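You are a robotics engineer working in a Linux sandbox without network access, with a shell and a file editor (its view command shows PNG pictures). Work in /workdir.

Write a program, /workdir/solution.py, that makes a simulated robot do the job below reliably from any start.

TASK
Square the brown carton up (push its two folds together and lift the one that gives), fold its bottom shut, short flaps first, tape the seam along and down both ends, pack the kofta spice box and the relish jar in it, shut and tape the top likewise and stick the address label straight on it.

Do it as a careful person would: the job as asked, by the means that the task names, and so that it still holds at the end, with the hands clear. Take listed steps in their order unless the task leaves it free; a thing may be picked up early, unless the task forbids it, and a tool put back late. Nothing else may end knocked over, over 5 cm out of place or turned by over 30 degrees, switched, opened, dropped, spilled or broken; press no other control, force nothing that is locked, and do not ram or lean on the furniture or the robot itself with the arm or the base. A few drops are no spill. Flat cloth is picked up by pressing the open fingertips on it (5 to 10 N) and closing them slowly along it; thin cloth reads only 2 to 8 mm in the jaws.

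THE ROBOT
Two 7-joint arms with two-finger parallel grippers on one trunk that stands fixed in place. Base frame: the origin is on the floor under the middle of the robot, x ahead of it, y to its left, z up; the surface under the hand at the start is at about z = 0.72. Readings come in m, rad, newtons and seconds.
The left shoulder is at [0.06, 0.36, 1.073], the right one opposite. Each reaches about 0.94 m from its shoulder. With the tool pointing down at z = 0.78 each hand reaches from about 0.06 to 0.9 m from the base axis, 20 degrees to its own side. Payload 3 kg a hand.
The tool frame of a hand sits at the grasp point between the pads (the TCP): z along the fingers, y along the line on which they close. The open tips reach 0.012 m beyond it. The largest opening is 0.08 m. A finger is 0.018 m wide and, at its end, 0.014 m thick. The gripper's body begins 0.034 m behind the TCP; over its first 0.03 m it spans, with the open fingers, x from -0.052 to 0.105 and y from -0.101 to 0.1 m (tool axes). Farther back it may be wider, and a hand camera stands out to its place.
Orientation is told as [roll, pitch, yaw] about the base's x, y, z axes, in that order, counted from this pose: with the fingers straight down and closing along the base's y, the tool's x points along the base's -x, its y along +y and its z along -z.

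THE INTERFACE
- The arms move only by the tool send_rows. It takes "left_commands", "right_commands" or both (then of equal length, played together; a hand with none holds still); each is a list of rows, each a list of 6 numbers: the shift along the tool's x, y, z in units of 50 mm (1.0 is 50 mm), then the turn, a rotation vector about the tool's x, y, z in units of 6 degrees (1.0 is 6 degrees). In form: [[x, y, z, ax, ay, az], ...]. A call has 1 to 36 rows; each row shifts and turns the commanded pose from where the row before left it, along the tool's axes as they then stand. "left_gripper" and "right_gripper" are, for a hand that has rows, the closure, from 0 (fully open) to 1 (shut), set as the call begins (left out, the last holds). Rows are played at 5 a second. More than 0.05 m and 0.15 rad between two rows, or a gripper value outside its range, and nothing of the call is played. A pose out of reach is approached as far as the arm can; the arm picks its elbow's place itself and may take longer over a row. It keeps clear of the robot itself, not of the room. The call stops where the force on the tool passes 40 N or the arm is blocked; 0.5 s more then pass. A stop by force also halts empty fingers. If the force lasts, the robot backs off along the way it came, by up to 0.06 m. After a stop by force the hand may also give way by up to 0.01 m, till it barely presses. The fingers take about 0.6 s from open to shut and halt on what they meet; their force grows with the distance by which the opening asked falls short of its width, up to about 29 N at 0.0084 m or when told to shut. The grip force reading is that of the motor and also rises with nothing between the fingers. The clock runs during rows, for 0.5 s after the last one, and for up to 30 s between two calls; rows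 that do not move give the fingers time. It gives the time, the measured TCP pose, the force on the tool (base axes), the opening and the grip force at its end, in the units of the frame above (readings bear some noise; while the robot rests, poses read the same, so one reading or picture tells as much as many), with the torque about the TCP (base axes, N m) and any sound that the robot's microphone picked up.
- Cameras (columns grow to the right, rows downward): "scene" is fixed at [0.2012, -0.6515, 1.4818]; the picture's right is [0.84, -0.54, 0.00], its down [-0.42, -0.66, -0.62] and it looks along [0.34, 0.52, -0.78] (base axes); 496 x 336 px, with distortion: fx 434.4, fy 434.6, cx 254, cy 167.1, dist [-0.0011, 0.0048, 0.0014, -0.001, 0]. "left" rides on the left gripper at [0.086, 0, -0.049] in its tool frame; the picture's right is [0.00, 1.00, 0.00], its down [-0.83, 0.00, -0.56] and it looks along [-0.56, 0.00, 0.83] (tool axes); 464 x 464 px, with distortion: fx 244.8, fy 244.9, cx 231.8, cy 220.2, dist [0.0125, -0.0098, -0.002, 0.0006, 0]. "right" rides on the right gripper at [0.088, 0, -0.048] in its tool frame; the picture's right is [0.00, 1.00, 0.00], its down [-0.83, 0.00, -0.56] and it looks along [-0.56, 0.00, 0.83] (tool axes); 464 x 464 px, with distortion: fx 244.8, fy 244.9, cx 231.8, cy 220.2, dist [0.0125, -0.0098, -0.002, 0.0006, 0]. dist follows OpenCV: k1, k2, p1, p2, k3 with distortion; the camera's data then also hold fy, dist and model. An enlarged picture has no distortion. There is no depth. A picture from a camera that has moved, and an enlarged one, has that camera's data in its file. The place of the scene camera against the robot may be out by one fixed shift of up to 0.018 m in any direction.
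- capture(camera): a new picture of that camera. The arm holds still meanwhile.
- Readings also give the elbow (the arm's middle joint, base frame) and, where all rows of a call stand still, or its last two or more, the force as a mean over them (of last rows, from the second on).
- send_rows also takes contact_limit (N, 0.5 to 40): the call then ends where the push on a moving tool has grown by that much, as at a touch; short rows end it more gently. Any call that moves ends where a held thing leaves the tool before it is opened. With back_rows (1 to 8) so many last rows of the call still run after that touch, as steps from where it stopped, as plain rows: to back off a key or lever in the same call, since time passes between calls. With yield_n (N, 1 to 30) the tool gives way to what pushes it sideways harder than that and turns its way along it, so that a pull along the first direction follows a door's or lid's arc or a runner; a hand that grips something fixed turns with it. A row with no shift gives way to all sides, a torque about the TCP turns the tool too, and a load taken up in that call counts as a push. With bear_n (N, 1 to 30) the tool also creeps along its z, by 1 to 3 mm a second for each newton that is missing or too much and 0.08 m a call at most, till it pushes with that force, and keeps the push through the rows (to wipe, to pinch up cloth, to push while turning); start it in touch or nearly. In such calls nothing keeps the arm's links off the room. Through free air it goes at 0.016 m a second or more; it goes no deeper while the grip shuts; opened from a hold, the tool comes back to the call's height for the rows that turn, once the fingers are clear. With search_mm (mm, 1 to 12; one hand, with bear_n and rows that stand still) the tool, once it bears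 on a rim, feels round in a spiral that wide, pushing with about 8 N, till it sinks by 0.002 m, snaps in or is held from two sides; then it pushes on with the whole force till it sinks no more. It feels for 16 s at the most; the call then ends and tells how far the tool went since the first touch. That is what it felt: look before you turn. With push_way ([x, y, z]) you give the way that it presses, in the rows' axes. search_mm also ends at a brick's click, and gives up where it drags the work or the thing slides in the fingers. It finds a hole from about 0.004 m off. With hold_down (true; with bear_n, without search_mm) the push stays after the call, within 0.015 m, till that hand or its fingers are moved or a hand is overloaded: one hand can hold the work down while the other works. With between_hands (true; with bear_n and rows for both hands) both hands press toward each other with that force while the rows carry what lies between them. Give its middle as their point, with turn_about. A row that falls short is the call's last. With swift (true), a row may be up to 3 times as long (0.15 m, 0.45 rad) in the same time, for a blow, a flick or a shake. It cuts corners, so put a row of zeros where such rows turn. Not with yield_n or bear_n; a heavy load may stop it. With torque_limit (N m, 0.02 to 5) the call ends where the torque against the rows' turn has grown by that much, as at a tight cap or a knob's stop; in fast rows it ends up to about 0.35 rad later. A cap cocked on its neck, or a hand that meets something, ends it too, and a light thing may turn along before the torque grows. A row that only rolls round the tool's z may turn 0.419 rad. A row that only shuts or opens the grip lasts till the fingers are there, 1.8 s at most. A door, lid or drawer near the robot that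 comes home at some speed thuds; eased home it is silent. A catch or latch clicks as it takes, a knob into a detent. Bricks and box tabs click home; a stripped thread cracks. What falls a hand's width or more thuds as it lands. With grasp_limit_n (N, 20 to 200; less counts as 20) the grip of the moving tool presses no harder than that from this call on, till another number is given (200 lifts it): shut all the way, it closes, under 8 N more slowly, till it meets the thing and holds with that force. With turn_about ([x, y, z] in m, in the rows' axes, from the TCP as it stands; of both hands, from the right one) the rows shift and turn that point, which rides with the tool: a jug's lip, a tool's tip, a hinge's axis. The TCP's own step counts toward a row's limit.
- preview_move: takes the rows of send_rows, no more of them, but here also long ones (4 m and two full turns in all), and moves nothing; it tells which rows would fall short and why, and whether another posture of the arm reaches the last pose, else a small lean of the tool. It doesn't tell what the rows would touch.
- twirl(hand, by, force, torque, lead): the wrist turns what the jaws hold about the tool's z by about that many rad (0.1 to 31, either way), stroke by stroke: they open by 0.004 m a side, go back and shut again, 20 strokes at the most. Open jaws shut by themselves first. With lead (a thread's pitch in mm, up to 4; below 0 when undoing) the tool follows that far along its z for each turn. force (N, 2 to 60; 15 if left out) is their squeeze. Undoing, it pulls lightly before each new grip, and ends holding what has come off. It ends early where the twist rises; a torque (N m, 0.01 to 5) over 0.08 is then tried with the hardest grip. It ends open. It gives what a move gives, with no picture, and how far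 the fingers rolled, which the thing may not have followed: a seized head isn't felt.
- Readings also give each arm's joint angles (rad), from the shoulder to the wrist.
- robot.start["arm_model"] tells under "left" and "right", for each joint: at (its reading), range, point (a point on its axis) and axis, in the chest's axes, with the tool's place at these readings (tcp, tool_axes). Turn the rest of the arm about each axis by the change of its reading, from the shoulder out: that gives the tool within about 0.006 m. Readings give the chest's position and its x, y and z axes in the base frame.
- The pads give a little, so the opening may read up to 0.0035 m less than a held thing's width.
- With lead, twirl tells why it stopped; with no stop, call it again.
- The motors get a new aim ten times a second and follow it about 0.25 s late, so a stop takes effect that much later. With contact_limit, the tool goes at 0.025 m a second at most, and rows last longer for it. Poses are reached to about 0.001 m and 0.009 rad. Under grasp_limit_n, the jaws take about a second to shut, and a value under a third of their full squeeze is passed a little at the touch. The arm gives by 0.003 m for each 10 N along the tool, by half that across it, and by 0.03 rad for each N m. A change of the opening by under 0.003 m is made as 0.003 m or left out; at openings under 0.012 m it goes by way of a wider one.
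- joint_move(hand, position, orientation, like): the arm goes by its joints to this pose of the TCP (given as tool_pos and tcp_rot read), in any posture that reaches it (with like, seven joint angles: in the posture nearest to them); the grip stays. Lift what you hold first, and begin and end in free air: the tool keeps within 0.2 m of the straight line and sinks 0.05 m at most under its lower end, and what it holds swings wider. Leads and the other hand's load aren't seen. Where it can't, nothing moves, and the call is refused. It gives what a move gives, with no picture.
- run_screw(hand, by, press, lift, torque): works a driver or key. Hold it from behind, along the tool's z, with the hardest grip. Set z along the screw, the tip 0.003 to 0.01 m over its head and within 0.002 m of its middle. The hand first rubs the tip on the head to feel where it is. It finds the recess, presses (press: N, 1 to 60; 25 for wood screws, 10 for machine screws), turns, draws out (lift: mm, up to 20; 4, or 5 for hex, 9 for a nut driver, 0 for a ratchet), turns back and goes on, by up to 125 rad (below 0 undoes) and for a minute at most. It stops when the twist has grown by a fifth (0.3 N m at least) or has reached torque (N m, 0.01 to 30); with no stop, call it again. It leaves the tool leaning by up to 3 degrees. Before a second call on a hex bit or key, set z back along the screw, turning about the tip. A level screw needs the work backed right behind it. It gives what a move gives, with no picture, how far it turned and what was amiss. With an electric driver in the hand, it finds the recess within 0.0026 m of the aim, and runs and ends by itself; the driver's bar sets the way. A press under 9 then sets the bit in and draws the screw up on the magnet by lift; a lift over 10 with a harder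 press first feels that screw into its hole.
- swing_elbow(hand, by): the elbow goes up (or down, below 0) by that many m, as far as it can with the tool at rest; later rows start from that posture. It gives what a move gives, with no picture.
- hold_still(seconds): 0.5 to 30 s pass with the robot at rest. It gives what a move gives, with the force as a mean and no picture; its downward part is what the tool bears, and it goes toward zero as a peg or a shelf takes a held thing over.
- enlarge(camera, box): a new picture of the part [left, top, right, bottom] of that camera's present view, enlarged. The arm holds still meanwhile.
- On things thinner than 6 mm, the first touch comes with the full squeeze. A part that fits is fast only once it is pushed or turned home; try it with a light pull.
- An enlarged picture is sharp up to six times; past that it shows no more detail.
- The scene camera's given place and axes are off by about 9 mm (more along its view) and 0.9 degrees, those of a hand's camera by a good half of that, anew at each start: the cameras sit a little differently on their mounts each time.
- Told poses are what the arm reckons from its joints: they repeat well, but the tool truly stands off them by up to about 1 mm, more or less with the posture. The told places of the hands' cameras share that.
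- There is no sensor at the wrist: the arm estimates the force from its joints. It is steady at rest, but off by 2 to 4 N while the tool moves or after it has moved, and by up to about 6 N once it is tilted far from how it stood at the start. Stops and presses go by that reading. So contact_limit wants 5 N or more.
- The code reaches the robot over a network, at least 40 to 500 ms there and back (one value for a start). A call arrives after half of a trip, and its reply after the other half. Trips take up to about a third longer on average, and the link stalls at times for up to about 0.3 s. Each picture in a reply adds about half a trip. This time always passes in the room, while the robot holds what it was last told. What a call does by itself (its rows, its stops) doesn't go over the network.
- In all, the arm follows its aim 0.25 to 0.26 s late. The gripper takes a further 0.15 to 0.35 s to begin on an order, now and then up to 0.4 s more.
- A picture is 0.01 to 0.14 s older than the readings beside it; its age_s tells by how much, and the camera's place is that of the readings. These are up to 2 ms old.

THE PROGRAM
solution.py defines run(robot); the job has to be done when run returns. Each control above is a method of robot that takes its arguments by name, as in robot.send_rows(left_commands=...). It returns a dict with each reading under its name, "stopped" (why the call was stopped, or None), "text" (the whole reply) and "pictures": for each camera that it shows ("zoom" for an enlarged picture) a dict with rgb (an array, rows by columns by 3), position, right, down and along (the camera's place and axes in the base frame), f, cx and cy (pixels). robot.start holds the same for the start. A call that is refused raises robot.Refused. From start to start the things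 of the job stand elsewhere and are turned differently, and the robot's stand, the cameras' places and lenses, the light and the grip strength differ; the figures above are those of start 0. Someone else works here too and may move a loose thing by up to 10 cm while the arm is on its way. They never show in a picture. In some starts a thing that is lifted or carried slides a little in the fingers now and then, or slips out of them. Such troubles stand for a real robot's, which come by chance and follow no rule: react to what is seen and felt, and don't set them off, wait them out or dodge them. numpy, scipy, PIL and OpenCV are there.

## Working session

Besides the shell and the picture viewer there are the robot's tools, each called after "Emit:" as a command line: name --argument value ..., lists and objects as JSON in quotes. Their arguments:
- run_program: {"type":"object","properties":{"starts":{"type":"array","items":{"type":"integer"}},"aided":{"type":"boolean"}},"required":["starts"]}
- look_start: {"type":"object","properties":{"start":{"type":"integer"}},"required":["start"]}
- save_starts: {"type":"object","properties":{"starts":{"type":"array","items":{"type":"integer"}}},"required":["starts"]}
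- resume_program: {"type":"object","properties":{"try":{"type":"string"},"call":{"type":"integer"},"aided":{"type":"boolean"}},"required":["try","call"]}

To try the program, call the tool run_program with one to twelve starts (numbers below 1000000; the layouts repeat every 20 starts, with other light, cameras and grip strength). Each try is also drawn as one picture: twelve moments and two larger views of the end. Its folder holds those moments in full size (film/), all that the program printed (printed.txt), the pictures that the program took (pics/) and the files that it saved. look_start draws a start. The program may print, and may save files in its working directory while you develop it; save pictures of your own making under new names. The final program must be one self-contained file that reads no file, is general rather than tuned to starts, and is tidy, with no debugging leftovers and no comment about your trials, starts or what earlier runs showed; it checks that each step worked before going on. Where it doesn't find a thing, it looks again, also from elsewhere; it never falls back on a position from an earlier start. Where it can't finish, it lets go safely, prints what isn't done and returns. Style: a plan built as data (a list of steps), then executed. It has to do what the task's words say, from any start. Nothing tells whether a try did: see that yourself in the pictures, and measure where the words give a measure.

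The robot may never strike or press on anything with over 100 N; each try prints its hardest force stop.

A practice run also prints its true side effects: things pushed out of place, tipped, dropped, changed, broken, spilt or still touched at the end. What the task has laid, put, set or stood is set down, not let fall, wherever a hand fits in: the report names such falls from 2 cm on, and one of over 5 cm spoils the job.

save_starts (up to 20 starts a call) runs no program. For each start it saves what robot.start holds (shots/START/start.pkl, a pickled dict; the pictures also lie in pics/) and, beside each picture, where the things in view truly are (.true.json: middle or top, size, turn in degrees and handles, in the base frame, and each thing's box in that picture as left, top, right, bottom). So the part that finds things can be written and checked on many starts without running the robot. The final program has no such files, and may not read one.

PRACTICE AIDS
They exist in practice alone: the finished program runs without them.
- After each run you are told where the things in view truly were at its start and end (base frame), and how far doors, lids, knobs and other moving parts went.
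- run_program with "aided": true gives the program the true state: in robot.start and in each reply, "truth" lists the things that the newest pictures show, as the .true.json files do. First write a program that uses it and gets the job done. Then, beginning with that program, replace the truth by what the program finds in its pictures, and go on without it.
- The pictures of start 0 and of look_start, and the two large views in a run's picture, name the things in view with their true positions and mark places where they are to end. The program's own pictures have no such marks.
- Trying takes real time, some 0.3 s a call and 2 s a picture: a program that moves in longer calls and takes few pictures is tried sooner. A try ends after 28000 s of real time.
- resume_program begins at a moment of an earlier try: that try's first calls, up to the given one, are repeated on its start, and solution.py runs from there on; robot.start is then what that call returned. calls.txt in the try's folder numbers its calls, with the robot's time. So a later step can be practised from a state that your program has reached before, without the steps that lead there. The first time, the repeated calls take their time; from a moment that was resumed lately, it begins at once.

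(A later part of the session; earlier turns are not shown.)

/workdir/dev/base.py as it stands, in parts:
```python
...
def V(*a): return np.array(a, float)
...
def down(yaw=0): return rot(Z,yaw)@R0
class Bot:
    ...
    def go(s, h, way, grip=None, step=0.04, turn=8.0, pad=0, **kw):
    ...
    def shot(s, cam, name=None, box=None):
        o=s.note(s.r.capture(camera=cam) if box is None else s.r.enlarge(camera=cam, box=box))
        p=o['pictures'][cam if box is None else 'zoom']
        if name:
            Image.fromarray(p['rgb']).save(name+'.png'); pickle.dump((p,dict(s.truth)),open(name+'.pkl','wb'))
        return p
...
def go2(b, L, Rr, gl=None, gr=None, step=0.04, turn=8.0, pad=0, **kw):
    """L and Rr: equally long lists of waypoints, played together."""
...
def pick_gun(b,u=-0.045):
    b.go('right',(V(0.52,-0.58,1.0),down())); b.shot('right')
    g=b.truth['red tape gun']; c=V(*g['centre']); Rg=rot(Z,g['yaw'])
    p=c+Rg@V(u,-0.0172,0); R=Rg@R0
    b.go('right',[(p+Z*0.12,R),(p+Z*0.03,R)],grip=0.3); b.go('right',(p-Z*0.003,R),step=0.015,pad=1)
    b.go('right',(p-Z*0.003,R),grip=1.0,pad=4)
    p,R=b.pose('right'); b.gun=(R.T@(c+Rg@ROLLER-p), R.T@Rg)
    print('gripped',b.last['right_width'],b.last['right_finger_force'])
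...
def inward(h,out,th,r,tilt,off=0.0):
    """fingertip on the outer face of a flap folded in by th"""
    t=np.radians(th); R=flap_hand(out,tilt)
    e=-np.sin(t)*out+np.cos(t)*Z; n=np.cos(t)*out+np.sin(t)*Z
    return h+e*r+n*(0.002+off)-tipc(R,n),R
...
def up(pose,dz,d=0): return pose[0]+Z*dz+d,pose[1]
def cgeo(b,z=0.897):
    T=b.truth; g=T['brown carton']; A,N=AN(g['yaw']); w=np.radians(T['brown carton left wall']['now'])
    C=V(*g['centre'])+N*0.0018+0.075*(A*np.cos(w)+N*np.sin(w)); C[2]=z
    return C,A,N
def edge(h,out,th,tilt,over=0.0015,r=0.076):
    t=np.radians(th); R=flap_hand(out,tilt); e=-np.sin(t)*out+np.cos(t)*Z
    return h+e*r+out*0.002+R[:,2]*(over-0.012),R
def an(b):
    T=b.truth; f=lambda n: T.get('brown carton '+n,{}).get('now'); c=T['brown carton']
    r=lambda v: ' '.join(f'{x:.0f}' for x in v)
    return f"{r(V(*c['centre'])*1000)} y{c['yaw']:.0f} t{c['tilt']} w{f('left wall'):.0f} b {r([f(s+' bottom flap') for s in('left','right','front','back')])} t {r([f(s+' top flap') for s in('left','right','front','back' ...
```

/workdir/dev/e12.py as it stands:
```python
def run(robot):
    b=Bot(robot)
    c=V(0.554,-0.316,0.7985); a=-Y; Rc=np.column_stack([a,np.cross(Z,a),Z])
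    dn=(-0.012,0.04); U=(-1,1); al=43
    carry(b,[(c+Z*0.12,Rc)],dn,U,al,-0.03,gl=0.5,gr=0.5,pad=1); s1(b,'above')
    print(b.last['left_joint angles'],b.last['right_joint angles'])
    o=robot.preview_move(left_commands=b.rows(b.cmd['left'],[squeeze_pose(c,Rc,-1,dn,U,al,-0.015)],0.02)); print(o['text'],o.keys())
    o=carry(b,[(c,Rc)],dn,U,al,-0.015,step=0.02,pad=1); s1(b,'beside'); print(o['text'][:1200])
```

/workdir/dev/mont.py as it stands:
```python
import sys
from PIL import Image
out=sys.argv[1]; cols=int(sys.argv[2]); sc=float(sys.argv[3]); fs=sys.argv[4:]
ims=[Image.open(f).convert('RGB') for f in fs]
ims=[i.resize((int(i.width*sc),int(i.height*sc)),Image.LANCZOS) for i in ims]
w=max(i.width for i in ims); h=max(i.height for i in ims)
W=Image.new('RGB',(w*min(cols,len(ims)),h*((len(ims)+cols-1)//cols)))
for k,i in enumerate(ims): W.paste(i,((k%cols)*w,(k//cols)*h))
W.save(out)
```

```bash
cd /workdir/dev; cat base.py; echo ------; cat e25.py; echo -----; cat e24.py
```

```text
import numpy as np, cv2, pickle, time
from scipy.spatial.transform import Rotation as Rot
from PIL import Image
np.set_printoptions(precision=4, suppress=True, linewidth=200)
R0 = np.diag([-1.0, 1.0, -1.0])
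def V(*a): return np.array(a, float)
def unit(v): v=np.asarray(v,float); return v/np.linalg.norm(v)
def rot(axis, deg): return Rot.from_rotvec(unit(axis)*np.radians(deg)).as_matrix()
X,Y,Z = np.eye(3)
def rpy_to_R(r): return Rot.from_euler('xyz', r).as_matrix() @ R0
def R_to_rpy(R): return Rot.from_matrix(R @ R0.T).as_euler('xyz')
def frame(z, x=None, y=None):
    z=unit(z)
    if x is not None:
        x=unit(np.asarray(x,float)-z*np.dot(x,z)); y=np.cross(z,x)
    else:
        y=unit(np.asarray(y,float)-z*np.dot(y,z)); x=np.cross(y,z)
    return np.column_stack([x,y,z])
def down(yaw=0): return rot(Z,yaw)@R0
class Bot:
    def __init__(s, robot):
        s.r=robot; s.last=robot.start; s.truth={}; s.note(robot.start); s.n=0; s.cmd={h:s.pose(h) for h in ('left','right')}
    def note(s, o):
        if 'left_tool_pos' in o: s.last=o
        for l in o.get('text','').split('\n'):
            if any(w in l for w in ('short','sound','heard','left the tool','slip')) and not l.startswith('truth'): print('  NOTE',l[:300])
        if 'out of reach' in o.get('text','') and o is not s.r.start and getattr(s,'strict',True): raise SystemExit(0)
        t=o.get('truth')
        if t:
            if isinstance(t,dict): t=t.get('things',t)
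            for x in t: s.truth[x['name']]=x
        return o
    def pose(s,h): return V(*s.last[h+'_tool_pos']), rpy_to_R(s.last[h+'_tcp_rot'])
    def force(s,h): return V(*s.last[h+'_wrist_force'])
    def rows(s, start, way, step=0.04, turn=8.0):
        p,R=start; out=[]
        for q,Q in way:
            Q=R if Q is None else Q
            rv=Rot.from_matrix(R.T@Q).as_rotvec()
            n=max(1,int(np.ceil(max(np.linalg.norm(q-p)/step, np.degrees(np.linalg.norm(rv))/turn)-1e-9)))
            d=(q-p)/n; dR=Rot.from_rotvec(rv/n).as_matrix()
            for i in range(n):
                out.append(list(R.T@d/0.05)+list(np.degrees(rv/n)/6)); R=R@dR
            p=q
        return [[float(v) for v in r] for r in out]
    def go(s, h, way, grip=None, step=0.04, turn=8.0, pad=0, **kw):
        if isinstance(way,tuple): way=[way]
        way=[(q,(s.cmd[h][1] if Q is None else Q)) for q,Q in way]
        rows=s.rows(s.cmd[h], way, step, turn)+[[0.0]*6]*pad; s.cmd[h]=way[-1]
        while rows:
            a={h+'_commands':rows[:36]}; rows=rows[36:]
            if grip is not None: a[h+'_gripper']=grip
            o=s.note(s.r.send_rows(**a,**kw))
            if o['stopped']: print('  stopped',h,o['stopped'][:110]); s.cmd[h]=s.pose(h); break
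        return o
    def shot(s, cam, name=None, box=None):
        o=s.note(s.r.capture(camera=cam) if box is None else s.r.enlarge(camera=cam, box=box))
        p=o['pictures'][cam if box is None else 'zoom']
        if name:
            Image.fromarray(p['rgb']).save(name+'.png'); pickle.dump((p,dict(s.truth)),open(name+'.pkl','wb'))
        return p
CAM_P=V(0.087,0,-0.0485); CAM_R=np.column_stack([V(0,1,0),V(-0.8265,0,-0.563),V(-0.563,0,0.8265)])
def cam_pose(eye, target, right):
    a=unit(target-eye); r=unit(right-a*np.dot(right,a)); d=np.cross(a,r)
    R=np.column_stack([r,d,a])@CAM_R.T
    return eye-R@CAM_P, R
def project(p, P):
    P=np.atleast_2d(P)-p['position']; z=P@p['along']
    return np.column_stack([p['cx']+p['f']*(P@p['right'])/z, p['cy']+p.get('fy',p['f'])*(P@p['down'])/z])
def zoom_at(b, cam, P, half, name):
    p=b.shot(cam); u,v=project(p,P)[0]; d=np.dot(P-p['position'],p['along']); r=half*p['f']/d
    H,W=p['rgb'].shape[:2]; r=min(r,H/2-1); u=np.clip(u,r,W-r); v=np.clip(v,r,H-r)
    return b.shot(cam,name,[int(u-r),int(v-r),int(u+r),int(v+r)])
def go2(b, L, Rr, gl=None, gr=None, step=0.04, turn=8.0, pad=0, **kw):
    """L and Rr: equally long lists of waypoints, played together."""
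    if isinstance(L,tuple): L=[L]; Rr=[Rr]
    cur=b.cmd; rows={'left':[],'right':[]}
    for wl,wr in zip(L,Rr):
        w={'left':wl,'right':wr}
        for h in w:
            if w[h] is None: w[h]=cur[h]
            if w[h][1] is None: w[h]=(w[h][0],cur[h][1])
        n=max(len(b.rows(cur[h],[w[h]],step,turn)) for h in w)
        for h in w:
            p,R=cur[h]; q,Q=w[h]; rv=Rot.from_matrix(R.T@Q).as_rotvec()
            way=[(p+(q-p)*k/n,R@Rot.from_rotvec(rv*k/n).as_matrix()) for k in range(1,n+1)]
            rows[h]+=b.rows(cur[h],way,1,90); cur[h]=w[h]
    for h in rows: rows[h]+=[[0.0]*6]*pad
    while rows['left']:
        a={h+'_commands':rows[h][:36] for h in rows}; rows={h:rows[h][36:] for h in rows}
        if gl is not None: a['left_gripper']=gl
        if gr is not None: a['right_gripper']=gr
        o=b.note(b.r.send_rows(**a,**kw))
        if o['stopped']: print('  stopped2',o['stopped'][:110]); b.cmd={h:b.pose(h) for h in rows}; break
    return o
def st(b,tag=''):
    T=b.truth; c=T.get('brown carton',{})
    f=lambda n: T.get('brown carton '+n,{}).get('now')
    print(f"{tag} t={b.last['time']} L{b.pose('left')[0]} F{b.force('left')} w{b.last['left_width']} R{b.pose('right')[0]} F{b.force('right')} w{b.last['right_width']}\n     c={c.get('centre')} yaw {c.get('yaw')} tilt {c.get('tilt')} walls l,r {f('left wall')},{f('right wall')} bot l,r,f,b",[f(s+' bottom flap') for s in('left','right','front','back')],'top',[f(s+' top flap') for s in('left','right','front','back')])
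def s1(b,tag=''):
    T=b.truth; c=T.get('brown carton',{})
    f=lambda n: T.get('brown carton '+n,{}).get('now')
    print(f"{tag} L{b.pose('left')[0]} F{b.force('left')} R{b.pose('right')[0]} F{b.force('right')} c={c.get('centre')} y{c.get('yaw')} t{c.get('tilt')} w{f('left wall')}")

def jm(b,h,p,R,like=None):
    kw={} if like is None else {'like':[float(v) for v in like]}
    o=b.note(b.r.joint_move(hand=h,position=[float(v) for v in p],orientation=[float(v) for v in R_to_rpy(R)],**kw)); b.cmd[h]=b.pose(h); return o
def hand(a,tilt):
    t=np.radians(tilt); return frame(-Z*np.cos(t)+a*np.sin(t),x=-a)
def tcp(corner,R): return corner-R@V(-0.009,0,0.012)
def fl(b,tag=''):
    T=b.truth; c=T.get('brown carton',{})
    f=lambda n: T.get('brown carton '+n,{}).get('now')
    print(tag,f"c={c.get('centre')} y{c.get('yaw')} t{c.get('tilt')} w{f('left wall')} bot lrfb",[f(s+' bottom flap') for s in('left','right','front','back')],'top',[f(s+' top flap') for s in('left','right','front','back')],'FL',b.force('left'),'FR',b.force('right'))
ROLLER=V(0.1412,-0.0502,0); RR_=0.0123
def pick_gun(b,u=-0.045):
    b.go('right',(V(0.52,-0.58,1.0),down())); b.shot('right')
    g=b.truth['red tape gun']; c=V(*g['centre']); Rg=rot(Z,g['yaw'])
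    p=c+Rg@V(u,-0.0172,0); R=Rg@R0
    b.go('right',[(p+Z*0.12,R),(p+Z*0.03,R)],grip=0.3); b.go('right',(p-Z*0.003,R),step=0.015,pad=1)
    b.go('right',(p-Z*0.003,R),grip=1.0,pad=4)
    p,R=b.pose('right'); b.gun=(R.T@(c+Rg@ROLLER-p), R.T@Rg)
    print('gripped',b.last['right_width'],b.last['right_finger_force'])
def gun_pose(b,roller,Rg):
    R=Rg@b.gun[1].T; return roller-R@b.gun[0],R
def gunR(travel,phi):
    """handle phi degrees up from the horizontal travel direction"""
    t=unit(travel); f=np.radians(phi); u=-(t*np.cos(f)+Z*np.sin(f)); v=-t*np.sin(f)+Z*np.cos(f)
    return np.column_stack([u,v,np.cross(u,v)])
def gs(b,tag=''):
    p,R=b.pose('right'); g=b.truth.get('red tape gun',{}); Rg=R@b.gun[1]; ro=p+R@b.gun[0]
    print(tag,'roller',ro,'F',b.force('right'),'T',V(*b.last['right_torque']),'w',b.last['right_width'],'dc',(Rg.T@(V(*g['centre'])-(ro-Rg@ROLLER))).round(3),g['yaw'],g['tilt'],[l for l in b.last['text'].split('\n') if 'sound' in l or 'heard' in l])
def sq_geo(c,a):
    RL=hand(a,5); RR=hand(-a,5)
    S=lambda th: np.interp(th,[30,50,90],[0,0.04,0.085])
    def left(th,d):
        t=np.radians(th); c2=c+a*S(th); HL=c2-a*0.11+Z*0.0035
        p=tcp(c2-a*(0.11+0.0035*np.sin(t)-d)+Z*np.interp(th,[15,30,50],[0.003,0.0045,0.006]),RL)
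        s=(0.059-0.0035*np.cos(t))/np.sin(t); y=-s*np.cos(t)+0.0035*np.sin(t)+0.048
        if th>45 and y-d>(HL-p)@a: p=p+a*((HL-p)@a-(y-d))
        return p,RL
    def right(th,d,dz):
        t=np.radians(th); C=c+a*(S(th)+0.11)+Z*0.0035+0.15*(np.cos(t)*a+np.sin(t)*Z)
        return tcp(C-a*d+Z*dz,RR),RR
    return left,right
def square(b, top=150):
    T=b.truth
    c=V(*T['brown carton']['centre']); c[2]=0.72; a=rot(Z,T['brown carton']['yaw'])@X
    left,right=sq_geo(c,a)
    pl,pr=left(2,-0.01),right(2,-0.01,0.0)
    go2(b,[(pl[0]+Z*0.05,pl[1]),pl],[(pr[0]+Z*0.05,pr[1]),pr],gl=0.3,gr=0.3,step=0.02,pad=1)
    b.shot('left'); b.shot('right')
    go2(b,left(2,0.013),right(2,0.013,0.0),step=0.003,pad=2); s1(b,'push')
    D=lambda th: np.interp(th,[4,12,20,30,45,90],[0.013,0.009,0.006,0.004,0.003,0.003])
    DZ=lambda th: np.interp(th,[20,60,85,125,140],[0.0,-0.001,-0.003,-0.003,-0.001])
    last=2
    for th in (8,20,30,45,60,75,90):
        ts=np.linspace(last,th,6)[1:]
        go2(b,[left(t,D(t)) for t in ts],[right(t,D(t),DZ(t)) for t in ts],step=0.006,pad=2); last=th
        s1(b,f'arc {th}')
    p,R=b.cmd['left']; b.go('left',[(p-a*0.02+Z*0.05,R),(p-a*0.1+Z*0.2,R)]); s1(b,'left away')
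    for th in (105,120,top,120,105,90):
        ts=np.linspace(last,th,6)[1:]
        b.go('right',[right(t,0.002,DZ(t) if th>last else 0.001) for t in ts],step=0.008,pad=2); last=th
        s1(b,f'arc {th}')
    p,R=b.cmd['right']; b.go('right',(p+a*0.02+Z*0.08,R)); b.shot('right'); fl(b,'squared')
def squeeze_pose(M,Rc,side,dn,U,alpha,over):
    """Rc columns: A (long axis), D (bottom->top), N. side +1: hand on +A end. U in carton coords (d,n)."""
    A,D,N=Rc.T; u=unit(D*U[0]+N*U[1]); al=np.radians(alpha)
    R=frame(-u*np.cos(al)-side*A*np.sin(al), x=side*A*np.cos(al)-u*np.sin(al))
    return tcp(M+side*A*(0.1135-over)+D*dn[0]+N*dn[1],R),R
def carry(b,poses,dn,U,alpha,over,**kw):
    return go2(b,[squeeze_pose(M,Rc,-1,dn,U,alpha,over) for M,Rc in poses],[squeeze_pose(M,Rc,1,dn,U,alpha,over) for M,Rc in poses],**kw)
def lean(deg): return (np.sin(np.radians(deg)),np.cos(np.radians(deg)))
def turn_poses(P,a,roll,alpha,over,ul=20,al=42):
    """P: middle of the pivot axis. Left hand is a fixed pivot, the right hand leans away by roll degrees."""
    Rc=np.column_stack([a,np.cross(Z,a),Z])
    return squeeze_pose(P,Rc,-1,(0,0),lean(ul),al,over),squeeze_pose(P,Rc,1,(0,0),lean(roll),alpha,over)
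def turn_go(b,states,**kw):
    ps=[turn_poses(*s) for s in states]
    return go2(b,[p[0] for p in ps],[p[1] for p in ps],**kw)
def flap_hand(out,tilt):
    """tool pointing down, leaning outward by tilt, camera on the outward side"""
    t=np.radians(tilt); return frame(-Z*np.cos(t)-out*np.sin(t),x=out)
def ang(b):
    T=b.truth; f=lambda n: T.get('brown carton '+n,{}).get('now')
    c=T['brown carton']
    return f"c={c['centre']} y{c['yaw']} t{c['tilt']} w{f('left wall')} bot {[f(s+' bottom flap') for s in('left','right','front','back')]} top {[f(s+' top flap') for s in('left','right','front','back')]} FL{b.force('left')} FR{b.force('right')}"
def tipc(R,n):
    """offset from the TCP of the fingertip point that leads along -n (closed gripper)"""
    l=R.T@(-n); return R@V(np.sign(l[0])*0.009*min(1,abs(l[0])*8),0,0.012 if l[2]>-0.05 else 0.0)
def inward(h,out,th,r,tilt,off=0.0):
    """fingertip on the outer face of a flap folded in by th"""
    t=np.radians(th); R=flap_hand(out,tilt)
    e=-np.sin(t)*out+np.cos(t)*Z; n=np.cos(t)*out+np.sin(t)*Z
    return h+e*r+n*(0.002+off)-tipc(R,n),R
def AN(psi): A=rot(Z,psi)@X; return A,np.cross(Z,A)
def vert(h,out,lat,z,tilt): R=flap_hand(out,tilt); return h+out*lat+Z*z-R@V(-0.009,0,0.012),R
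def up(pose,dz,d=0): return pose[0]+Z*dz+d,pose[1]
def cgeo(b,z=0.897):
    T=b.truth; g=T['brown carton']; A,N=AN(g['yaw']); w=np.radians(T['brown carton left wall']['now'])
    C=V(*g['centre'])+N*0.0018+0.075*(A*np.cos(w)+N*np.sin(w)); C[2]=z
    return C,A,N
def edge(h,out,th,tilt,over=0.0015,r=0.076):
    t=np.radians(th); R=flap_hand(out,tilt); e=-np.sin(t)*out+np.cos(t)*Z
    return h+e*r+out*0.002+R[:,2]*(over-0.012),R
def an(b):
    T=b.truth; f=lambda n: T.get('brown carton '+n,{}).get('now'); c=T['brown carton']
    r=lambda v: ' '.join(f'{x:.0f}' for x in v)
    return f"{r(V(*c['centre'])*1000)} y{c['yaw']:.0f} t{c['tilt']} w{f('left wall'):.0f} b {r([f(s+' bottom flap') for s in('left','right','front','back')])} t {r([f(s+' top flap') for s in('left','right','front','back')])} FL {r(b.force('left'))} FR {r(b.force('right'))}"
------
def run(robot):
    b=Bot(robot); b.shot('scene'); b.shot('left'); b.shot('right')
    C,A,N=cgeo(b); print(C,b.truth['brown carton front bottom flap']['pivot'])
    def hold(l,z,t): R=flap_hand(N,t); return C+N*l+Z*z-R@V(0,0,0.012),R
    hb=C+N*0.0768; hf=C-N*0.0768
    r=edge(hf,-N,0,25,-0.008)
    b.go('right',[up(b.cmd['right'],0.03),r],step=0.01,pad=1)
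    last=0
    for th in (0,6,12,20,30,40,50,60):
        ts=np.linspace(last,th,3)[1:]; last=th
        o=b.go('right',[edge(hf,-N,t,np.interp(t,[0,60],[25,35])) for t in ts],step=0.005,pad=2); print(th,an(b))
        if o['stopped']: return
    rr=lambda t: np.interp(t,[0,20,50,90],[0.068,0.06,0.05,0.042])
    b.shot('left','b1'); b.shot('right','b2')
    b.go('right',[inward(hf,-N,t,r,38) for t,r in((65,0.062),(75,0.05),(85,0.045),(92,0.042))],step=0.006,pad=2); print('shut',an(b))
    b.go('left',[hold(0.03,0.03,12),hold(0.03,0.11,12)],step=0.02,pad=1); print('up',an(b))
    l=inward(hb,N,0,0.068,40,0.012)
    b.go('left',[up(l,0.05),l],grip=1); last=0
    for th in (10,20,35,50,70,88):
        ts=np.linspace(last,th,3)[1:]; last=th
        o=b.go('left',[inward(hb,N,t,rr(t),40) for t in ts],step=0.007,pad=2); print(th,an(b))
        if o['stopped']: return
    go2(b,up(b.cmd['left'],0.06,N*0.02),up(b.cmd['right'],0.06,-N*0.02),step=0.015,pad=2); b.shot('left','b3');print('free',an(b))
-----
def run(robot):
    b=Bot(robot)
    C,A,N=cgeo(b); print(C)
    def hold(l,z,t): R=flap_hand(N,t); return C+N*l+Z*z-R@V(0,0,0.012),R
    hb=C+N*0.0768; hf=C-N*0.0768
    r=inward(hf,-N,0,0.068,40,0.012)
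    go2(b,[hold(0.03,0.13,12),hold(0.03,0.055,12)],[up(r,0.06),r],gl=0,gr=1,step=0.03,pad=1); b.shot('left','b0'); b.shot('right')
    for z in (0.03,0.015,0.0,-0.008):
        b.go('left',hold(0.03,z,12),step=0.005,pad=2); print(z,ang(b))
    last=0
    rr=lambda t: np.interp(t,[0,20,50,90],[0.068,0.06,0.05,0.042])
    for th in (3,10,20,35,50,70,88):
        ts=np.linspace(last,th,3)[1:]; last=th
        o=b.go('right',[inward(hf,-N,t,rr(t),40) for t in ts],step=0.007,pad=2); print(th,ang(b))
        if o['stopped']: return
    b.shot('left','b1'); b.shot('right','b2')
    b.go('left',[hold(0.03,0.03,12),hold(0.03,0.11,12)],step=0.02,pad=1); print('up',ang(b))
    l=inward(hb,N,0,0.068,40,0.012)
    b.go('left',[up(l,0.05),l],grip=1); last=0
    for th in (3,10,20,35,50,70,88):
        ts=np.linspace(last,th,3)[1:]; last=th
        o=b.go('left',[inward(hb,N,t,rr(t),40) for t in ts],step=0.007,pad=2); print(th,ang(b))
        if o['stopped']: return
    go2(b,up(b.cmd['left'],0.06,N*0.02),up(b.cmd['right'],0.06,-N*0.02),step=0.015,pad=2); b.shot('left','b3');print('free',ang(b))
```

View /workdir/start0/pics/000_scene.png

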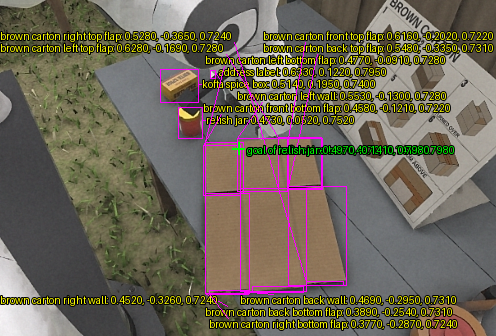

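```bash
cd /workdir; cat runs/042_start21/printed.txt | tail -30; cat runs/042_start21/calls.txt | tail -30; ls runs/042_start21 runs/042_start21/film; python3 -c "
import json
t=json.load(open('shots/1/pics/000_scene.true.json'))
print(json.dumps(t)[:6000])"
```

```text
[ 0.5764 -0.1493  0.897 ] [0.573, -0.226, 0.897]
0 573 -226 846 y0 t90 w87 b 97 96 1 -0 t 0 -0 1 -0 FL -2 -0 2 FR -0 0 5
6 573 -226 846 y0 t90 w87 b 97 96 6 -0 t 0 -0 1 0 FL -3 0 2 FR 1 -2 2
12 574 -225 846 y0 t90 w88 b 97 96 11 -0 t 0 -0 0 1 FL -2 1 2 FR -4 -5 4
20 574 -225 846 y0 t90 w88 b 97 96 19 -0 t 0 -0 0 1 FL -2 2 2 FR -1 -4 6
30 574 -225 846 y0 t90 w88 b 97 96 29 -0 t 0 -0 0 1 FL -2 2 2 FR 0 -4 8
40 574 -226 846 y0 t90 w88 b 97 96 40 -0 t 0 -0 0 0 FL -2 1 2 FR 1 -4 5
50 574 -226 846 y0 t90 w88 b 97 96 51 -0 t 0 -0 1 0 FL -1 -0 2 FR 0 0 7
60 574 -226 846 y0 t90 w88 b 97 96 61 -0 t 0 -0 1 0 FL -1 -0 2 FR -0 -1 4
shut 574 -229 846 y0 t90 w88 b 97 95 90 -0 t 0 -0 3 -1 FL -0 -3 2 FR -2 4 6
up 574 -229 846 y0 t90 w88 b 90 90 90 -0 t 0 -0 3 -1 FL -1 1 -3 FR -4 3 6
10 574 -231 846 y0 t90 w88 b 90 90 90 5 t 0 -0 4 -1 FL -3 4 -2 FR -5 1 4
20 574 -232 846 y0 t89 w88 b 90 90 90 12 t 0 -0 4 -1 FL -4 7 -1 FR -4 -1 5
35 574 -242 845 y0 t88 w87 b 90 90 90 13 t 0 -0 10 -1 FL -3 9 -0 FR -2 -2 6
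50 574 -256 842 y0 t86 w87 b 90 90 90 11 t 0 -0 16 -1 FL -2 10 0 FR -1 -3 5
70 574 -284 846 y0 t90 w87 b 89 87 65 1 t -0 -0 4 -0 FL -2 3 -3 FR -4 1 0
88 574 -283 846 y0 t90 w87 b 89 87 65 1 t -0 -0 4 -0 FL -1 3 -3 FR -3 2 1
free 574 -282 846 y0 t90 w88 b 89 85 52 1 t -0 -0 4 -0 FL -3 1 -4 FR -0 1 -2
70 126.4 s capture
71 128.8 s send_rows
72 130.5 s send_rows
73 132.3 s send_rows
74 133.8 s send_rows
75 134.1 s capture
76 134.6 s capture
77 135.0 s capture
78 137.3 s send_rows
79 139.0 s send_rows
80 140.6 s send_rows
81 142.2 s send_rows
82 144.2 s send_rows
83 146.1 s send_rows
84 148.1 s send_rows
85 150.1 s send_rows
86 152.0 s send_rows
87 152.3 s capture
88 152.9 s capture
89 155.9 s send_rows
90 158.0 s send_rows
91 160.0 s send_rows
92 161.9 s send_rows
93 163.5 s send_rows
94 165.5 s send_rows
95 167.5 s send_rows
96 169.4 s send_rows
97 171.2 s send_rows
98 173.3 s send_rows
99 173.6 s capture
runs/042_start21:
b1.pkl
b1.png
b2.pkl
b2.png
b3.pkl
b3.png
calls.txt
film
film.png
pics
printed.txt
solution.py

runs/042_start21/film:
00_121s.png
01_129s.png
02_129s.png
03_134s.png
04_142s.png
05_142s.png
06_150s.png
07_150s.png
08_158s.png
09_167s.png
10_167s.png
11_174s.png
{"time_s": 0.0, "things": [{"name": "brown carton", "centre": [0.55, -0.175, 0.722], "size": [0.22, 0.101, 0.004], "yaw": -90.0, "tilt": 0, "foot_top_z": [0.72, 0.723]}, {"name": "kofta spice box", "centre": [0.508, 0.16, 0.74], "size": [0.085, 0.045, 0.04], "yaw": 68.0, "tilt": 0, "foot_top_z": [0.72, 0.76], "box": [194, 115, 210, 142]}, {"name": "brown carton inside", "top": [0.505, -0.175, 0.798], "size": [0.208, 0.138], "yaw": -90.0}, {"name": "relish jar", "centre": [0.414, 0.169, 0.752], "size": [0.052, 0.052, 0.064], "yaw": 52.0, "tilt": 0, "foot_top_z": [0.72, 0.784], "box": [163, 120, 183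, 144]}, {"name": "address label", "centre": [0.645, 0.08, 0.795], "size": [0.076, 0.114, 0.0], "yaw": -90.0, "tilt": 0, "foot_top_z": [0.794, 0.796], "box": [228, 115, 259, 131]}, {"name": "brown carton back wall", "centre": [0.55, -0.325, 0.731], "moves": "turns", "axis": [-1.0, 0.0, 0.0], "pivot": [0.55, -0.435, 0.729], "now": 178.0, "shut_open": [90.0, 0.0], "box": [247, 204, 325, 294]}, {"name": "brown carton left wall", "centre": [0.55, -0.14, 0.728], "moves": "turns", "axis": [-1.0, 0.0, 0.0], "pivot": [0.55, -0.215, 0.729], "now": 2.0, "shut_open": [90.0, 0.0], "box": [227, 169, 279, 218]}, {"name": "brown carton back top flap", "centre": [0.639, -0.325, 0.731], "handles": [[0.668, -0.325, 0.731]], "moves": "turns", "axis": [0.0, 1.0, 0.0], "pivot": [0.601, -0.325, 0.731], "now": 0.0, "shut_open": [90.0, 0.0], "box": [282, 196, 351, 273]}, {"name": "brown carton front top flap", "centre": [0.639, -0.175, 0.722], "handles": [[0.669, -0.175, 0.722]], "moves": "turns", "axis": [0.0, -1.0, 0.0], "pivot": [0.601, -0.175, 0.722], "now": 0.0, "shut_open": [90.0, 0.0], "box": [279, 161, 304, 205]}, {"name": "brown carton left top flap", "centre": [0.635, -0.14, 0.728], "handles": [[0.665, -0.14, 0.728]], "moves": "turns", "axis": [0.0, 1.0, -0.03], "pivot": [0.597, -0.14, 0.728], "now": 0.0, "shut_open": [90.0, 0.0], "box": [256, 161, 303, 204]}, {"name": "brown carton back bottom flap", "centre": [0.461, -0.325, 0.731], "handles": [[0.431, -0.361, 0.731]], "moves": "turns", "axis": [0.0, -1.0, 0.0], "pivot": [0.499, -0.325, 0.731], "now": 0.0, "shut_open": [90.0, 0.0], "box": [221, 219, 287, 307]}, {"name": "brown carton front bottom flap", "centre": [0.461, -0.175, 0.722], "handles": [[0.431, -0.14, 0.722]], "moves": "turns", "axis": [0.0, 1.0, 0.0], "pivot": [0.499, -0.175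, 0.722], "now": 0.0, "shut_open": [90.0, 0.0], "box": [202, 190, 247, 253]}, {"name": "label feeder", "centre": [0.671, 0.08, 0.757], "size": [0.12, 0.118, 0.075], "yaw": -90.0, "tilt": 0, "foot_top_z": [0.72, 0.795], "box": [239, 128, 273, 148]}, {"name": "brown carton left bottom flap", "centre": [0.465, -0.14, 0.728], "handles": [[0.435, -0.164, 0.729]], "moves": "turns", "axis": [0.0, -1.0, 0.03], "pivot": [0.503, -0.14, 0.728], "now": 0.0, "shut_open": [90.0, 0.0], "box": [204, 180, 248, 228]}, {"name": "brown carton right bottom flap", "centre": [0.465, -0.36, 0.724], "handles": [[0.435, -0.336, 0.724]], "moves": "turns", "axis": [0.0, 1.0, -0.03], "pivot": [0.503, -0.36, 0.724], "now": -0.0, "shut_open": [90.0, 0.0], "box": [259, 292, 287, 307]}, {"name": "leaflet", "centre": [0.899, -0.25, 0.853], "size": [0.42, 0.193, 0.265], "yaw": -90.0, "tilt": 0, "foot_top_z": [0.72, 0.985], "box": [316, 60, 497, 251]}]}
```

```bash
cd /workdir; ls runs/00[0-9]* | head -120; ls *.png dev/*.png 2>/dev/null
```

```text
runs/002_start4:
pics

runs/003_start17:
calls.txt
film
film.png
gun0.pkl
gun0.png
gun0z.pkl
gun0z.png
leaf.pkl
leaf.png
leaf0.pkl
leaf0.png
leaf1.pkl
leaf1.png
leaf2.pkl
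leaf2.png
leaf3.pkl
leaf3.png
leaf4.pkl
leaf4.png
pics
printed.txt
solution.py

runs/004_start4:
calls.txt
film
film.png
g0.pkl
g0.png
g1.pkl
g1.png
g2.pkl
g2.png
g3.pkl
g3.png
g4.pkl
g4.png
l0.pkl
l0.png
l1.pkl
l1.png
l2.pkl
l2.png
pics
printed.txt
solution.py

runs/005_start10:
calls.txt
film
film.png
pics
printed.txt
s0l.pkl
s0l.png
s0r.pkl
s0r.png
s1.pkl
s1.png
s2_1.pkl
s2_1.png
s2_3.pkl
s2_3.png
s2_5.pkl
s2_5.png
s2_7.pkl
s2_7.png
s3.pkl
s3.png
solution.py

runs/006_start10:
calls.txt
film
film.png
pics
printed.txt
s2_1.pkl
s2_1.png
s2_3.pkl
s2_3.png
s2_5.pkl
s2_5.png
s2_7.pkl
s2_7.png
s3.pkl
s3.png
solution.py

runs/007_start1:
calls.txt
film
film.png
pics
printed.txt
solution.py
v0.pkl
v0.png
v1.pkl
v1.png
v2.pkl
v2.png
v3.pkl
v3.png

runs/008_start1:
calls.txt
film
film.png
pics
printed.txt
s45.pkl
s45.png
s75.pkl
s75.png
s90.pkl
m0.png
m1.png
```

View /workdir/runs/003_start17/leaf.png

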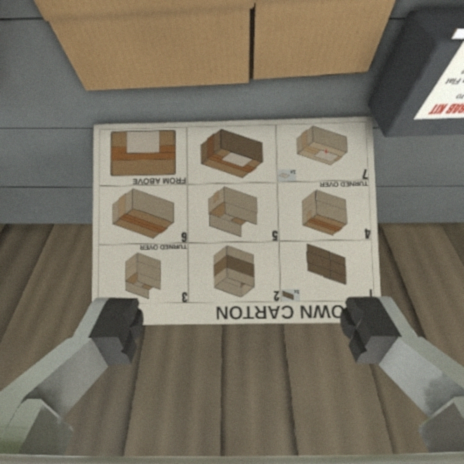

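```bash
cd /workdir; python3 dev/mont.py m0.png 3 1 runs/004_start4/g0.png runs/004_start4/g1.png runs/004_start4/g2.png runs/004_start4/g3.png runs/004_start4/g4.png runs/003_start17/gun0z.png; python3 - <<'E'
import json,glob
for s in range(20):
    for f in glob.glob(f'shots/{s}/pics/*.true.json'):
        t=json.load(open(f))
        for x in t['things']:
            if 'tape' in x['name']: print(s,f[-20:],x)
E
```

```text
3 /000_scene.true.json {'name': 'red tape gun', 'centre': [0.464, -0.556, 0.749], 'size': [0.307, 0.125, 0.058], 'yaw': 10.0, 'tilt': 0, 'foot_top_z': [0.72, 0.778], 'handles': [[0.375, -0.589, 0.749]], 'box': [314, 111, 362, 129]}
3 /000_right.true.json {'name': 'red tape gun', 'centre': [0.464, -0.556, 0.749], 'size': [0.307, 0.125, 0.058], 'yaw': 10.0, 'tilt': 0, 'foot_top_z': [0.72, 0.778], 'handles': [[0.375, -0.589, 0.749]], 'box': [-20, 89, 62, 261]}
3 s/000_left.true.json {'name': 'red tape gun', 'centre': [0.464, -0.556, 0.749], 'size': [0.307, 0.125, 0.058], 'yaw': 10.0, 'tilt': 0, 'foot_top_z': [0.72, 0.778], 'handles': [[0.375, -0.589, 0.749]]}
4 /000_scene.true.json {'name': 'red tape gun', 'centre': [0.518, -0.606, 0.749], 'size': [0.307, 0.125, 0.058], 'yaw': 13.0, 'tilt': 0, 'foot_top_z': [0.72, 0.778], 'handles': [[0.43, -0.644, 0.749]], 'box': [360, 206, 429, 300]}
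4 /000_right.true.json {'name': 'red tape gun', 'centre': [0.518, -0.606, 0.749], 'size': [0.307, 0.125, 0.058], 'yaw': 13.0, 'tilt': 0, 'foot_top_z': [0.72, 0.778], 'handles': [[0.43, -0.644, 0.749]], 'box': [-20, 75, 115, 261]}
4 s/000_left.true.json {'name': 'red tape gun', 'centre': [0.518, -0.606, 0.749], 'size': [0.307, 0.125, 0.058], 'yaw': 13.0, 'tilt': 0, 'foot_top_z': [0.72, 0.778], 'handles': [[0.43, -0.644, 0.749]]}
8 /000_scene.true.json {'name': 'red tape gun', 'centre': [0.494, -0.498, 0.749], 'size': [0.307, 0.125, 0.058], 'yaw': 8.0, 'tilt': 0, 'foot_top_z': [0.72, 0.778], 'handles': [[0.404, -0.528, 0.749]], 'box': [321, 260, 421, 338]}
8 /000_right.true.json {'name': 'red tape gun', 'centre': [0.494, -0.498, 0.749], 'size': [0.307, 0.125, 0.058], 'yaw': 8.0, 'tilt': 0, 'foot_top_z': [0.72, 0.778], 'handles': [[0.404, -0.528, 0.749]], 'box': [-20, -33, 101, 152]}
8 s/000_left.true.json {'name': 'red tape gun', 'centre': [0.494, -0.498, 0.749], 'size': [0.307, 0.125, 0.058], 'yaw': 8.0, 'tilt': 0, 'foot_top_z': [0.72, 0.778], 'handles': [[0.404, -0.528, 0.749]]}
13 /000_scene.true.json {'name': 'red tape gun', 'centre': [0.542, -0.51, 0.749], 'size': [0.307, 0.125, 0.058], 'yaw': 13.0, 'tilt': 0, 'foot_top_z': [0.72, 0.778], 'handles': [[0.455, -0.548, 0.749]], 'box': [283, 282, 370, 338]}
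13 /000_right.true.json {'name': 'red tape gun', 'centre': [0.542, -0.51, 0.749], 'size': [0.307, 0.125, 0.058], 'yaw': 13.0, 'tilt': 0, 'foot_top_z': [0.72, 0.778], 'handles': [[0.455, -0.548, 0.749]], 'box': [-20, 33, 54, 212]}
13 s/000_left.true.json {'name': 'red tape gun', 'centre': [0.542, -0.51, 0.749], 'size': [0.307, 0.125, 0.058], 'yaw': 13.0, 'tilt': 0, 'foot_top_z': [0.72, 0.778], 'handles': [[0.455, -0.548, 0.749]]}
15 /000_scene.true.json {'name': 'red tape gun', 'centre': [0.656, -0.683, 0.749], 'size': [0.307, 0.125, 0.058], 'yaw': 28.0, 'tilt': 0, 'foot_top_z': [0.72, 0.778], 'handles': [[0.582, -0.743, 0.749]], 'box': [351, 219, 394, 300]}
15 /000_right.true.json {'name': 'red tape gun', 'centre': [0.656, -0.683, 0.749], 'size': [0.307, 0.125, 0.058], 'yaw': 28.0, 'tilt': 0, 'foot_top_z': [0.72, 0.778], 'handles': [[0.582, -0.743, 0.749]], 'box': [-20, 178, 63, 303]}
15 s/000_left.true.json {'name': 'red tape gun', 'centre': [0.656, -0.683, 0.749], 'size': [0.307, 0.125, 0.058], 'yaw': 28.0, 'tilt': 0, 'foot_top_z': [0.72, 0.778], 'handles': [[0.582, -0.743, 0.749]]}
16 /000_scene.true.json {'name': 'red tape gun', 'centre': [0.703, -0.489, 0.749], 'size': [0.307, 0.125, 0.058], 'yaw': 34.0, 'tilt': 0, 'foot_top_z': [0.72, 0.778], 'handles': [[0.635, -0.557, 0.749]], 'box': [314, 211, 363, 287]}
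16 /000_right.true.json {'name': 'red tape gun', 'centre': [0.703, -0.489, 0.749], 'size': [0.307, 0.125, 0.058], 'yaw': 34.0, 'tilt': 0, 'foot_top_z': [0.72, 0.778], 'handles': [[0.635, -0.557, 0.749]], 'box': [-20, 150, 100, 280]}
16 s/000_left.true.json {'name': 'red tape gun', 'centre': [0.703, -0.489, 0.749], 'size': [0.307, 0.125, 0.058], 'yaw': 34.0, 'tilt': 0, 'foot_top_z': [0.72, 0.778], 'handles': [[0.635, -0.557, 0.749]]}
17 /000_scene.true.json {'name': 'red tape gun', 'centre': [0.491, -0.5, 0.749], 'size': [0.307, 0.125, 0.058], 'yaw': 10.0, 'tilt': 0, 'foot_top_z': [0.72, 0.778], 'handles': [[0.402, -0.533, 0.749]], 'box': [393, 110, 420, 174]}
17 /000_right.true.json {'name': 'red tape gun', 'centre': [0.491, -0.5, 0.749], 'size': [0.307, 0.125, 0.058], 'yaw': 10.0, 'tilt': 0, 'foot_top_z': [0.72, 0.778], 'handles': [[0.402, -0.533, 0.749]], 'box': [-20, 75, 111, 276]}
17 s/000_left.true.json {'name': 'red tape gun', 'centre': [0.491, -0.5, 0.749], 'size': [0.307, 0.125, 0.058], 'yaw': 10.0, 'tilt': 0, 'foot_top_z': [0.72, 0.778], 'handles': [[0.402, -0.533, 0.749]]}
```

View /workdir/m0.png

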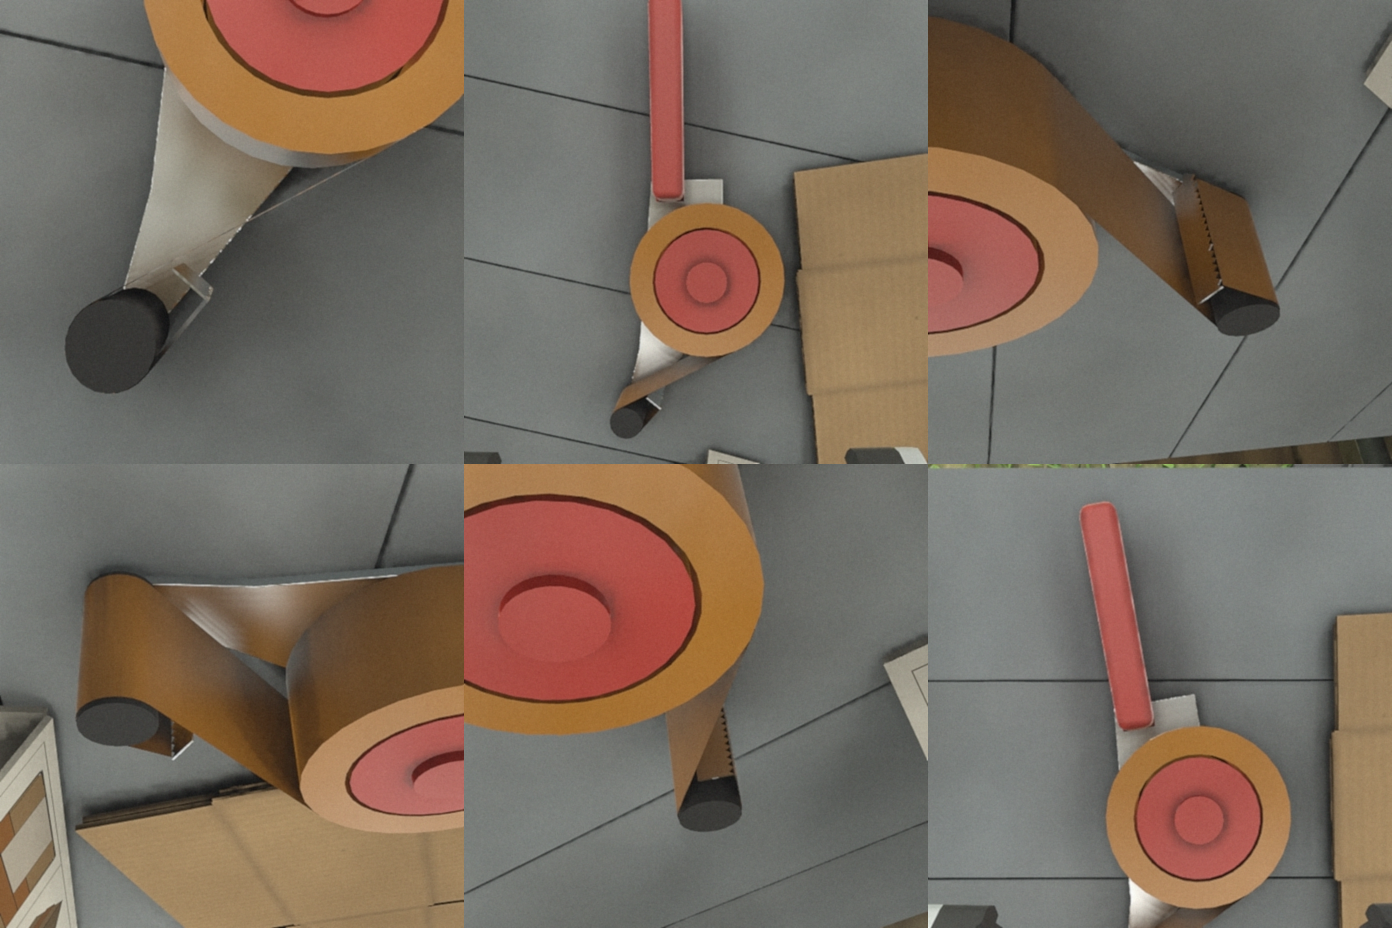

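```bash
cd /workdir/dev; cat > e26.py <<'E'
def run(robot):
    b=Bot(robot); b.shot('scene'); b.shot('left'); b.shot('right')
    C,A,N=cgeo(b); print(C,an(b))
    hb=C+N*0.0768; hf=C-N*0.0768
    l=edge(hb,N,0,25,-0.008)
    b.go('left',[up(l,0.04),l],grip=1,step=0.02,pad=1)
    last=0
    for th in (0,12,30,50,60):
        ts=np.linspace(last,th,4)[1:]; last=th
        o=b.go('left',[edge(hb,N,t,np.interp(t,[0,60],[25,35])) for t in ts],step=0.005,pad=2); print(th,an(b))
        if o['stopped']: return
    b.go('left',[inward(hb,N,t,r,38) for t,r in((65,0.062),(75,0.05),(85,0.045),(92,0.042))],step=0.006,pad=2); print('shut',an(b))
    go2(b,up(b.cmd['left'],0.09,N*0.02),up(b.cmd['right'],0.09,-N*0.02),step=0.015,pad=2); b.shot('left','b3');print('free',an(b))
    b.go('right',(V(0.52,-0.55,1.05),down()),grip=0)
    C,A,N=cgeo(b)
    R=down(0); P=C-A*0.085
    b.go('left',[(P+Z*0.09,R)],grip=0,pad=1); b.shot('left','b4')
    for z in (0.05,0.035,0.025,0.018,0.014,0.012):
        b.go('left',(P+Z*z,R),step=0.006,pad=2); print(z,an(b))
    b.shot('left','b5')
    pick_gun(b); print('GUN',b.gun)
    p,R=b.cmd['right']; b.go('right',(p+Z*0.25,R)); print(b.last['right_joint angles'])
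E
cat base.py e26.py > ../solution.py
```

```text
(no output)
```

Emit:
resume_program --try "042_start21" --call 90 --aided true

```text
start 21: the program ran to its end; ended at 206 s after 28 calls; force stops 0; side effects: kit carton back bottom is still touched; kit carton front bottom is still touched; kit tape gun is still touched; kit tape gun does not stay where it was left; picture: runs/043_start21/film.png
truly, at the start (base frame, m): brown carton middle [0.55, -0.175, 0.722], turned -90.0 degrees; kofta spice box middle [0.508, 0.16, 0.74], turned 68.0 degrees; brown carton inside top [0.505, -0.175, 0.798], turned -90.0 degrees; relish jar middle [0.414, 0.169, 0.752], turned 52.0 degrees; address label middle [0.645, 0.08, 0.795], turned -90.0 degrees; brown carton back bottom flap middle [0.461, -0.325, 0.731], turned to 0.0 degrees (shut 90.0, open 0.0); brown carton back wall middle [0.55, -0.325, 0.731], turned to 178.0 degrees (shut 90.0, open 0.0); label feeder middle [0.671, 0.08, 0.757], turned -90.0 degrees; brown carton front bottom flap middle [0.461, -0.175, 0.722], turned to 0.0 degrees (shut 90.0, open 0.0); brown carton left bottom flap middle [0.465, -0.14, 0.728], turned to 0.0 degrees (shut 90.0, open 0.0); brown carton left wall middle [0.55, -0.14, 0.728], turned to 2.0 degrees (shut 90.0, open 0.0); brown carton back top flap middle [0.639, -0.325, 0.731], turned to 0.0 degrees (shut 90.0, open 0.0); brown carton front top flap middle [0.639, -0.175, 0.722], turned to 0.0 degrees (shut 90.0, open 0.0); brown carton left top flap middle [0.635, -0.14, 0.728], turned to 0.0 degrees (shut 90.0, open 0.0); red tape gun middle [0.514, -0.606, 0.749], turned 10.0 degrees
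truly, at the end (base frame, m): brown carton middle [0.575, -0.23, 0.846], turned 0.0 degrees; brown carton inside top [0.575, -0.153, 0.891], turned 0.0 degrees; address label middle [0.645, 0.08, 0.795], turned -90.0 degrees; brown carton left bottom flap middle [0.504, -0.154, 0.894], turned to 89.5 degrees (shut 90.0, open 0.0); brown carton left wall middle [0.466, -0.152, 0.846], turned to 87.4 degrees (shut 90.0, open 0.0); red tape gun middle [0.516, -0.607, 0.995], turned 10.0 degrees; brown carton front bottom flap middle [0.575, -0.192, 0.902], turned to 82.4 degrees (shut 90.0, open 0.0); brown carton back bottom flap middle [0.582, -0.114, 0.901], turned to 83.5 degrees (shut 90.0, open 0.0); brown carton back wall middle [0.582, -0.076, 0.846], turned to 92.6 degrees (shut 90.0, open 0.0); brown carton left top flap middle [0.466, -0.152, 0.761], turned to 0.0 degrees (shut 90.0, open 0.0); brown carton right bottom flap middle [0.652, -0.152, 0.894], turned to 89.5 degrees (shut 90.0, open 0.0); brown carton front top flap middle [0.575, -0.229, 0.758], turned to 1.1 degrees (shut 90.0, open 0.0); brown carton right wall middle [0.69, -0.153, 0.846], turned to 87.4 degrees (shut 90.0, open 0.0); brown carton right top flap middle [0.69, -0.153, 0.762], turned to -0.0 degrees (shut 90.0, open 0.0); label feeder middle [0.671, 0.08, 0.757], turned -90.0 degrees; leaflet middle [0.899, -0.25, 0.853], turned -90.0 degrees
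truly, parts that move: brown carton back bottom flap turns from 90 (shut) to 0 (open) degrees: 0 at the start, -0.5 to 87.8 on the way, 83.5 at the end; brown carton back wall turns from 90 (shut) to 0 (open) degrees: 178 at the start, 92.4 to 178 on the way, 92.6 at the end; brown carton front bottom flap turns from 90 (shut) to 0 (open) degrees: 0 at the start, -0.4 to 90.4 on the way, 82.4 at the end; brown carton left bottom flap turns from 90 (shut) to 0 (open) degrees: 0 at the start, 0 to 96.9 on the way, 89.5 at the end; brown carton left wall turns from 90 (shut) to 0 (open) degrees: 2 at the start, 2 to 87.6 on the way, 87.4 at the end; brown carton back top flap turns from 90 (shut) to 0 (open) degrees: 0 at the start, -1.3 to 2 on the way, 1.1 at the end; brown carton front top flap turns from 90 (shut) to 0 (open) degrees: 0 at the start, 0 to 4.3 on the way, 1.1 at the end; brown carton left top flap turns from 90 (shut) to 0 (open) degrees: 0 at the start, 0 to 0 on the way, 0 at the end
[ 0.5773 -0.1533  0.897 ] 574 -230 846 y0 t90 w88 b 90 90 90 -0 t 0 -0 3 -1 FL -1 1 -3 FR -4 3 6
0 574 -230 846 y0 t90 w88 b 90 90 90 0 t 0 -0 3 -1 FL -3 1 2 FR -4 3 6
12 574 -230 846 y0 t90 w87 b 90 90 90 10 t 0 -0 4 -1 FL -2 5 4 FR -4 1 5
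30 574 -231 846 y0 t90 w87 b 90 90 90 28 t 0 -0 4 -1 FL -2 4 4 FR -4 0 5
50 574 -230 846 y0 t90 w87 b 90 90 90 50 t 0 -0 4 -0 FL -4 2 3 FR -3 2 5
60 574 -230 846 y0 t90 w87 b 90 90 90 60 t 0 -0 3 -0 FL -1 4 1 FR -3 3 5
shut 574 -227 846 y0 t90 w87 b 90 90 90 88 t 0 -0 1 2 FL -2 -1 4 FR -3 6 5
free 575 -230 846 y0 t90 w88 b 89 88 52 44 t 0 -0 1 1 FL -2 1 -3 FR -0 1 -2
0.05 575 -230 846 y0 t90 w88 b 89 89 52 46 t 0 -0 1 1 FL -0 -0 0 FR -1 0 -2
0.035 575 -230 846 y0 t90 w88 b 89 89 57 58 t 0 -0 1 1 FL -0 -1 4 FR 0 1 -1
0.025 575 -230 846 y0 t90 w88 b 89 89 66 68 t 0 -0 1 1 FL -1 -2 6 FR 0 1 -1
0.018 575 -230 846 y0 t90 w88 b 89 89 74 75 t 0 -0 1 1 FL -2 -0 10 FR 0 1 -1
0.014 575 -230 846 y0 t90 w88 b 89 89 78 80 t 0 -0 1 1 FL -3 -1 10 FR -0 1 -1
0.012 575 -230 846 y0 t90 w88 b 90 90 81 82 t 0 -0 1 1 FL -3 -0 10 FR 0 1 -1
gripped 0.0221 22.7
GUN (array([-0.188 , -0.0328, -0.0065]), array([[-1.    ,  0.0005,  0.005 ],
       [ 0.0005,  1.    ,  0.002 ],
       [-0.005 ,  0.002 , -1.    ]]))
[-0.363, -0.056, -0.218, 2.349, -0.023, 0.855, -0.74]
```

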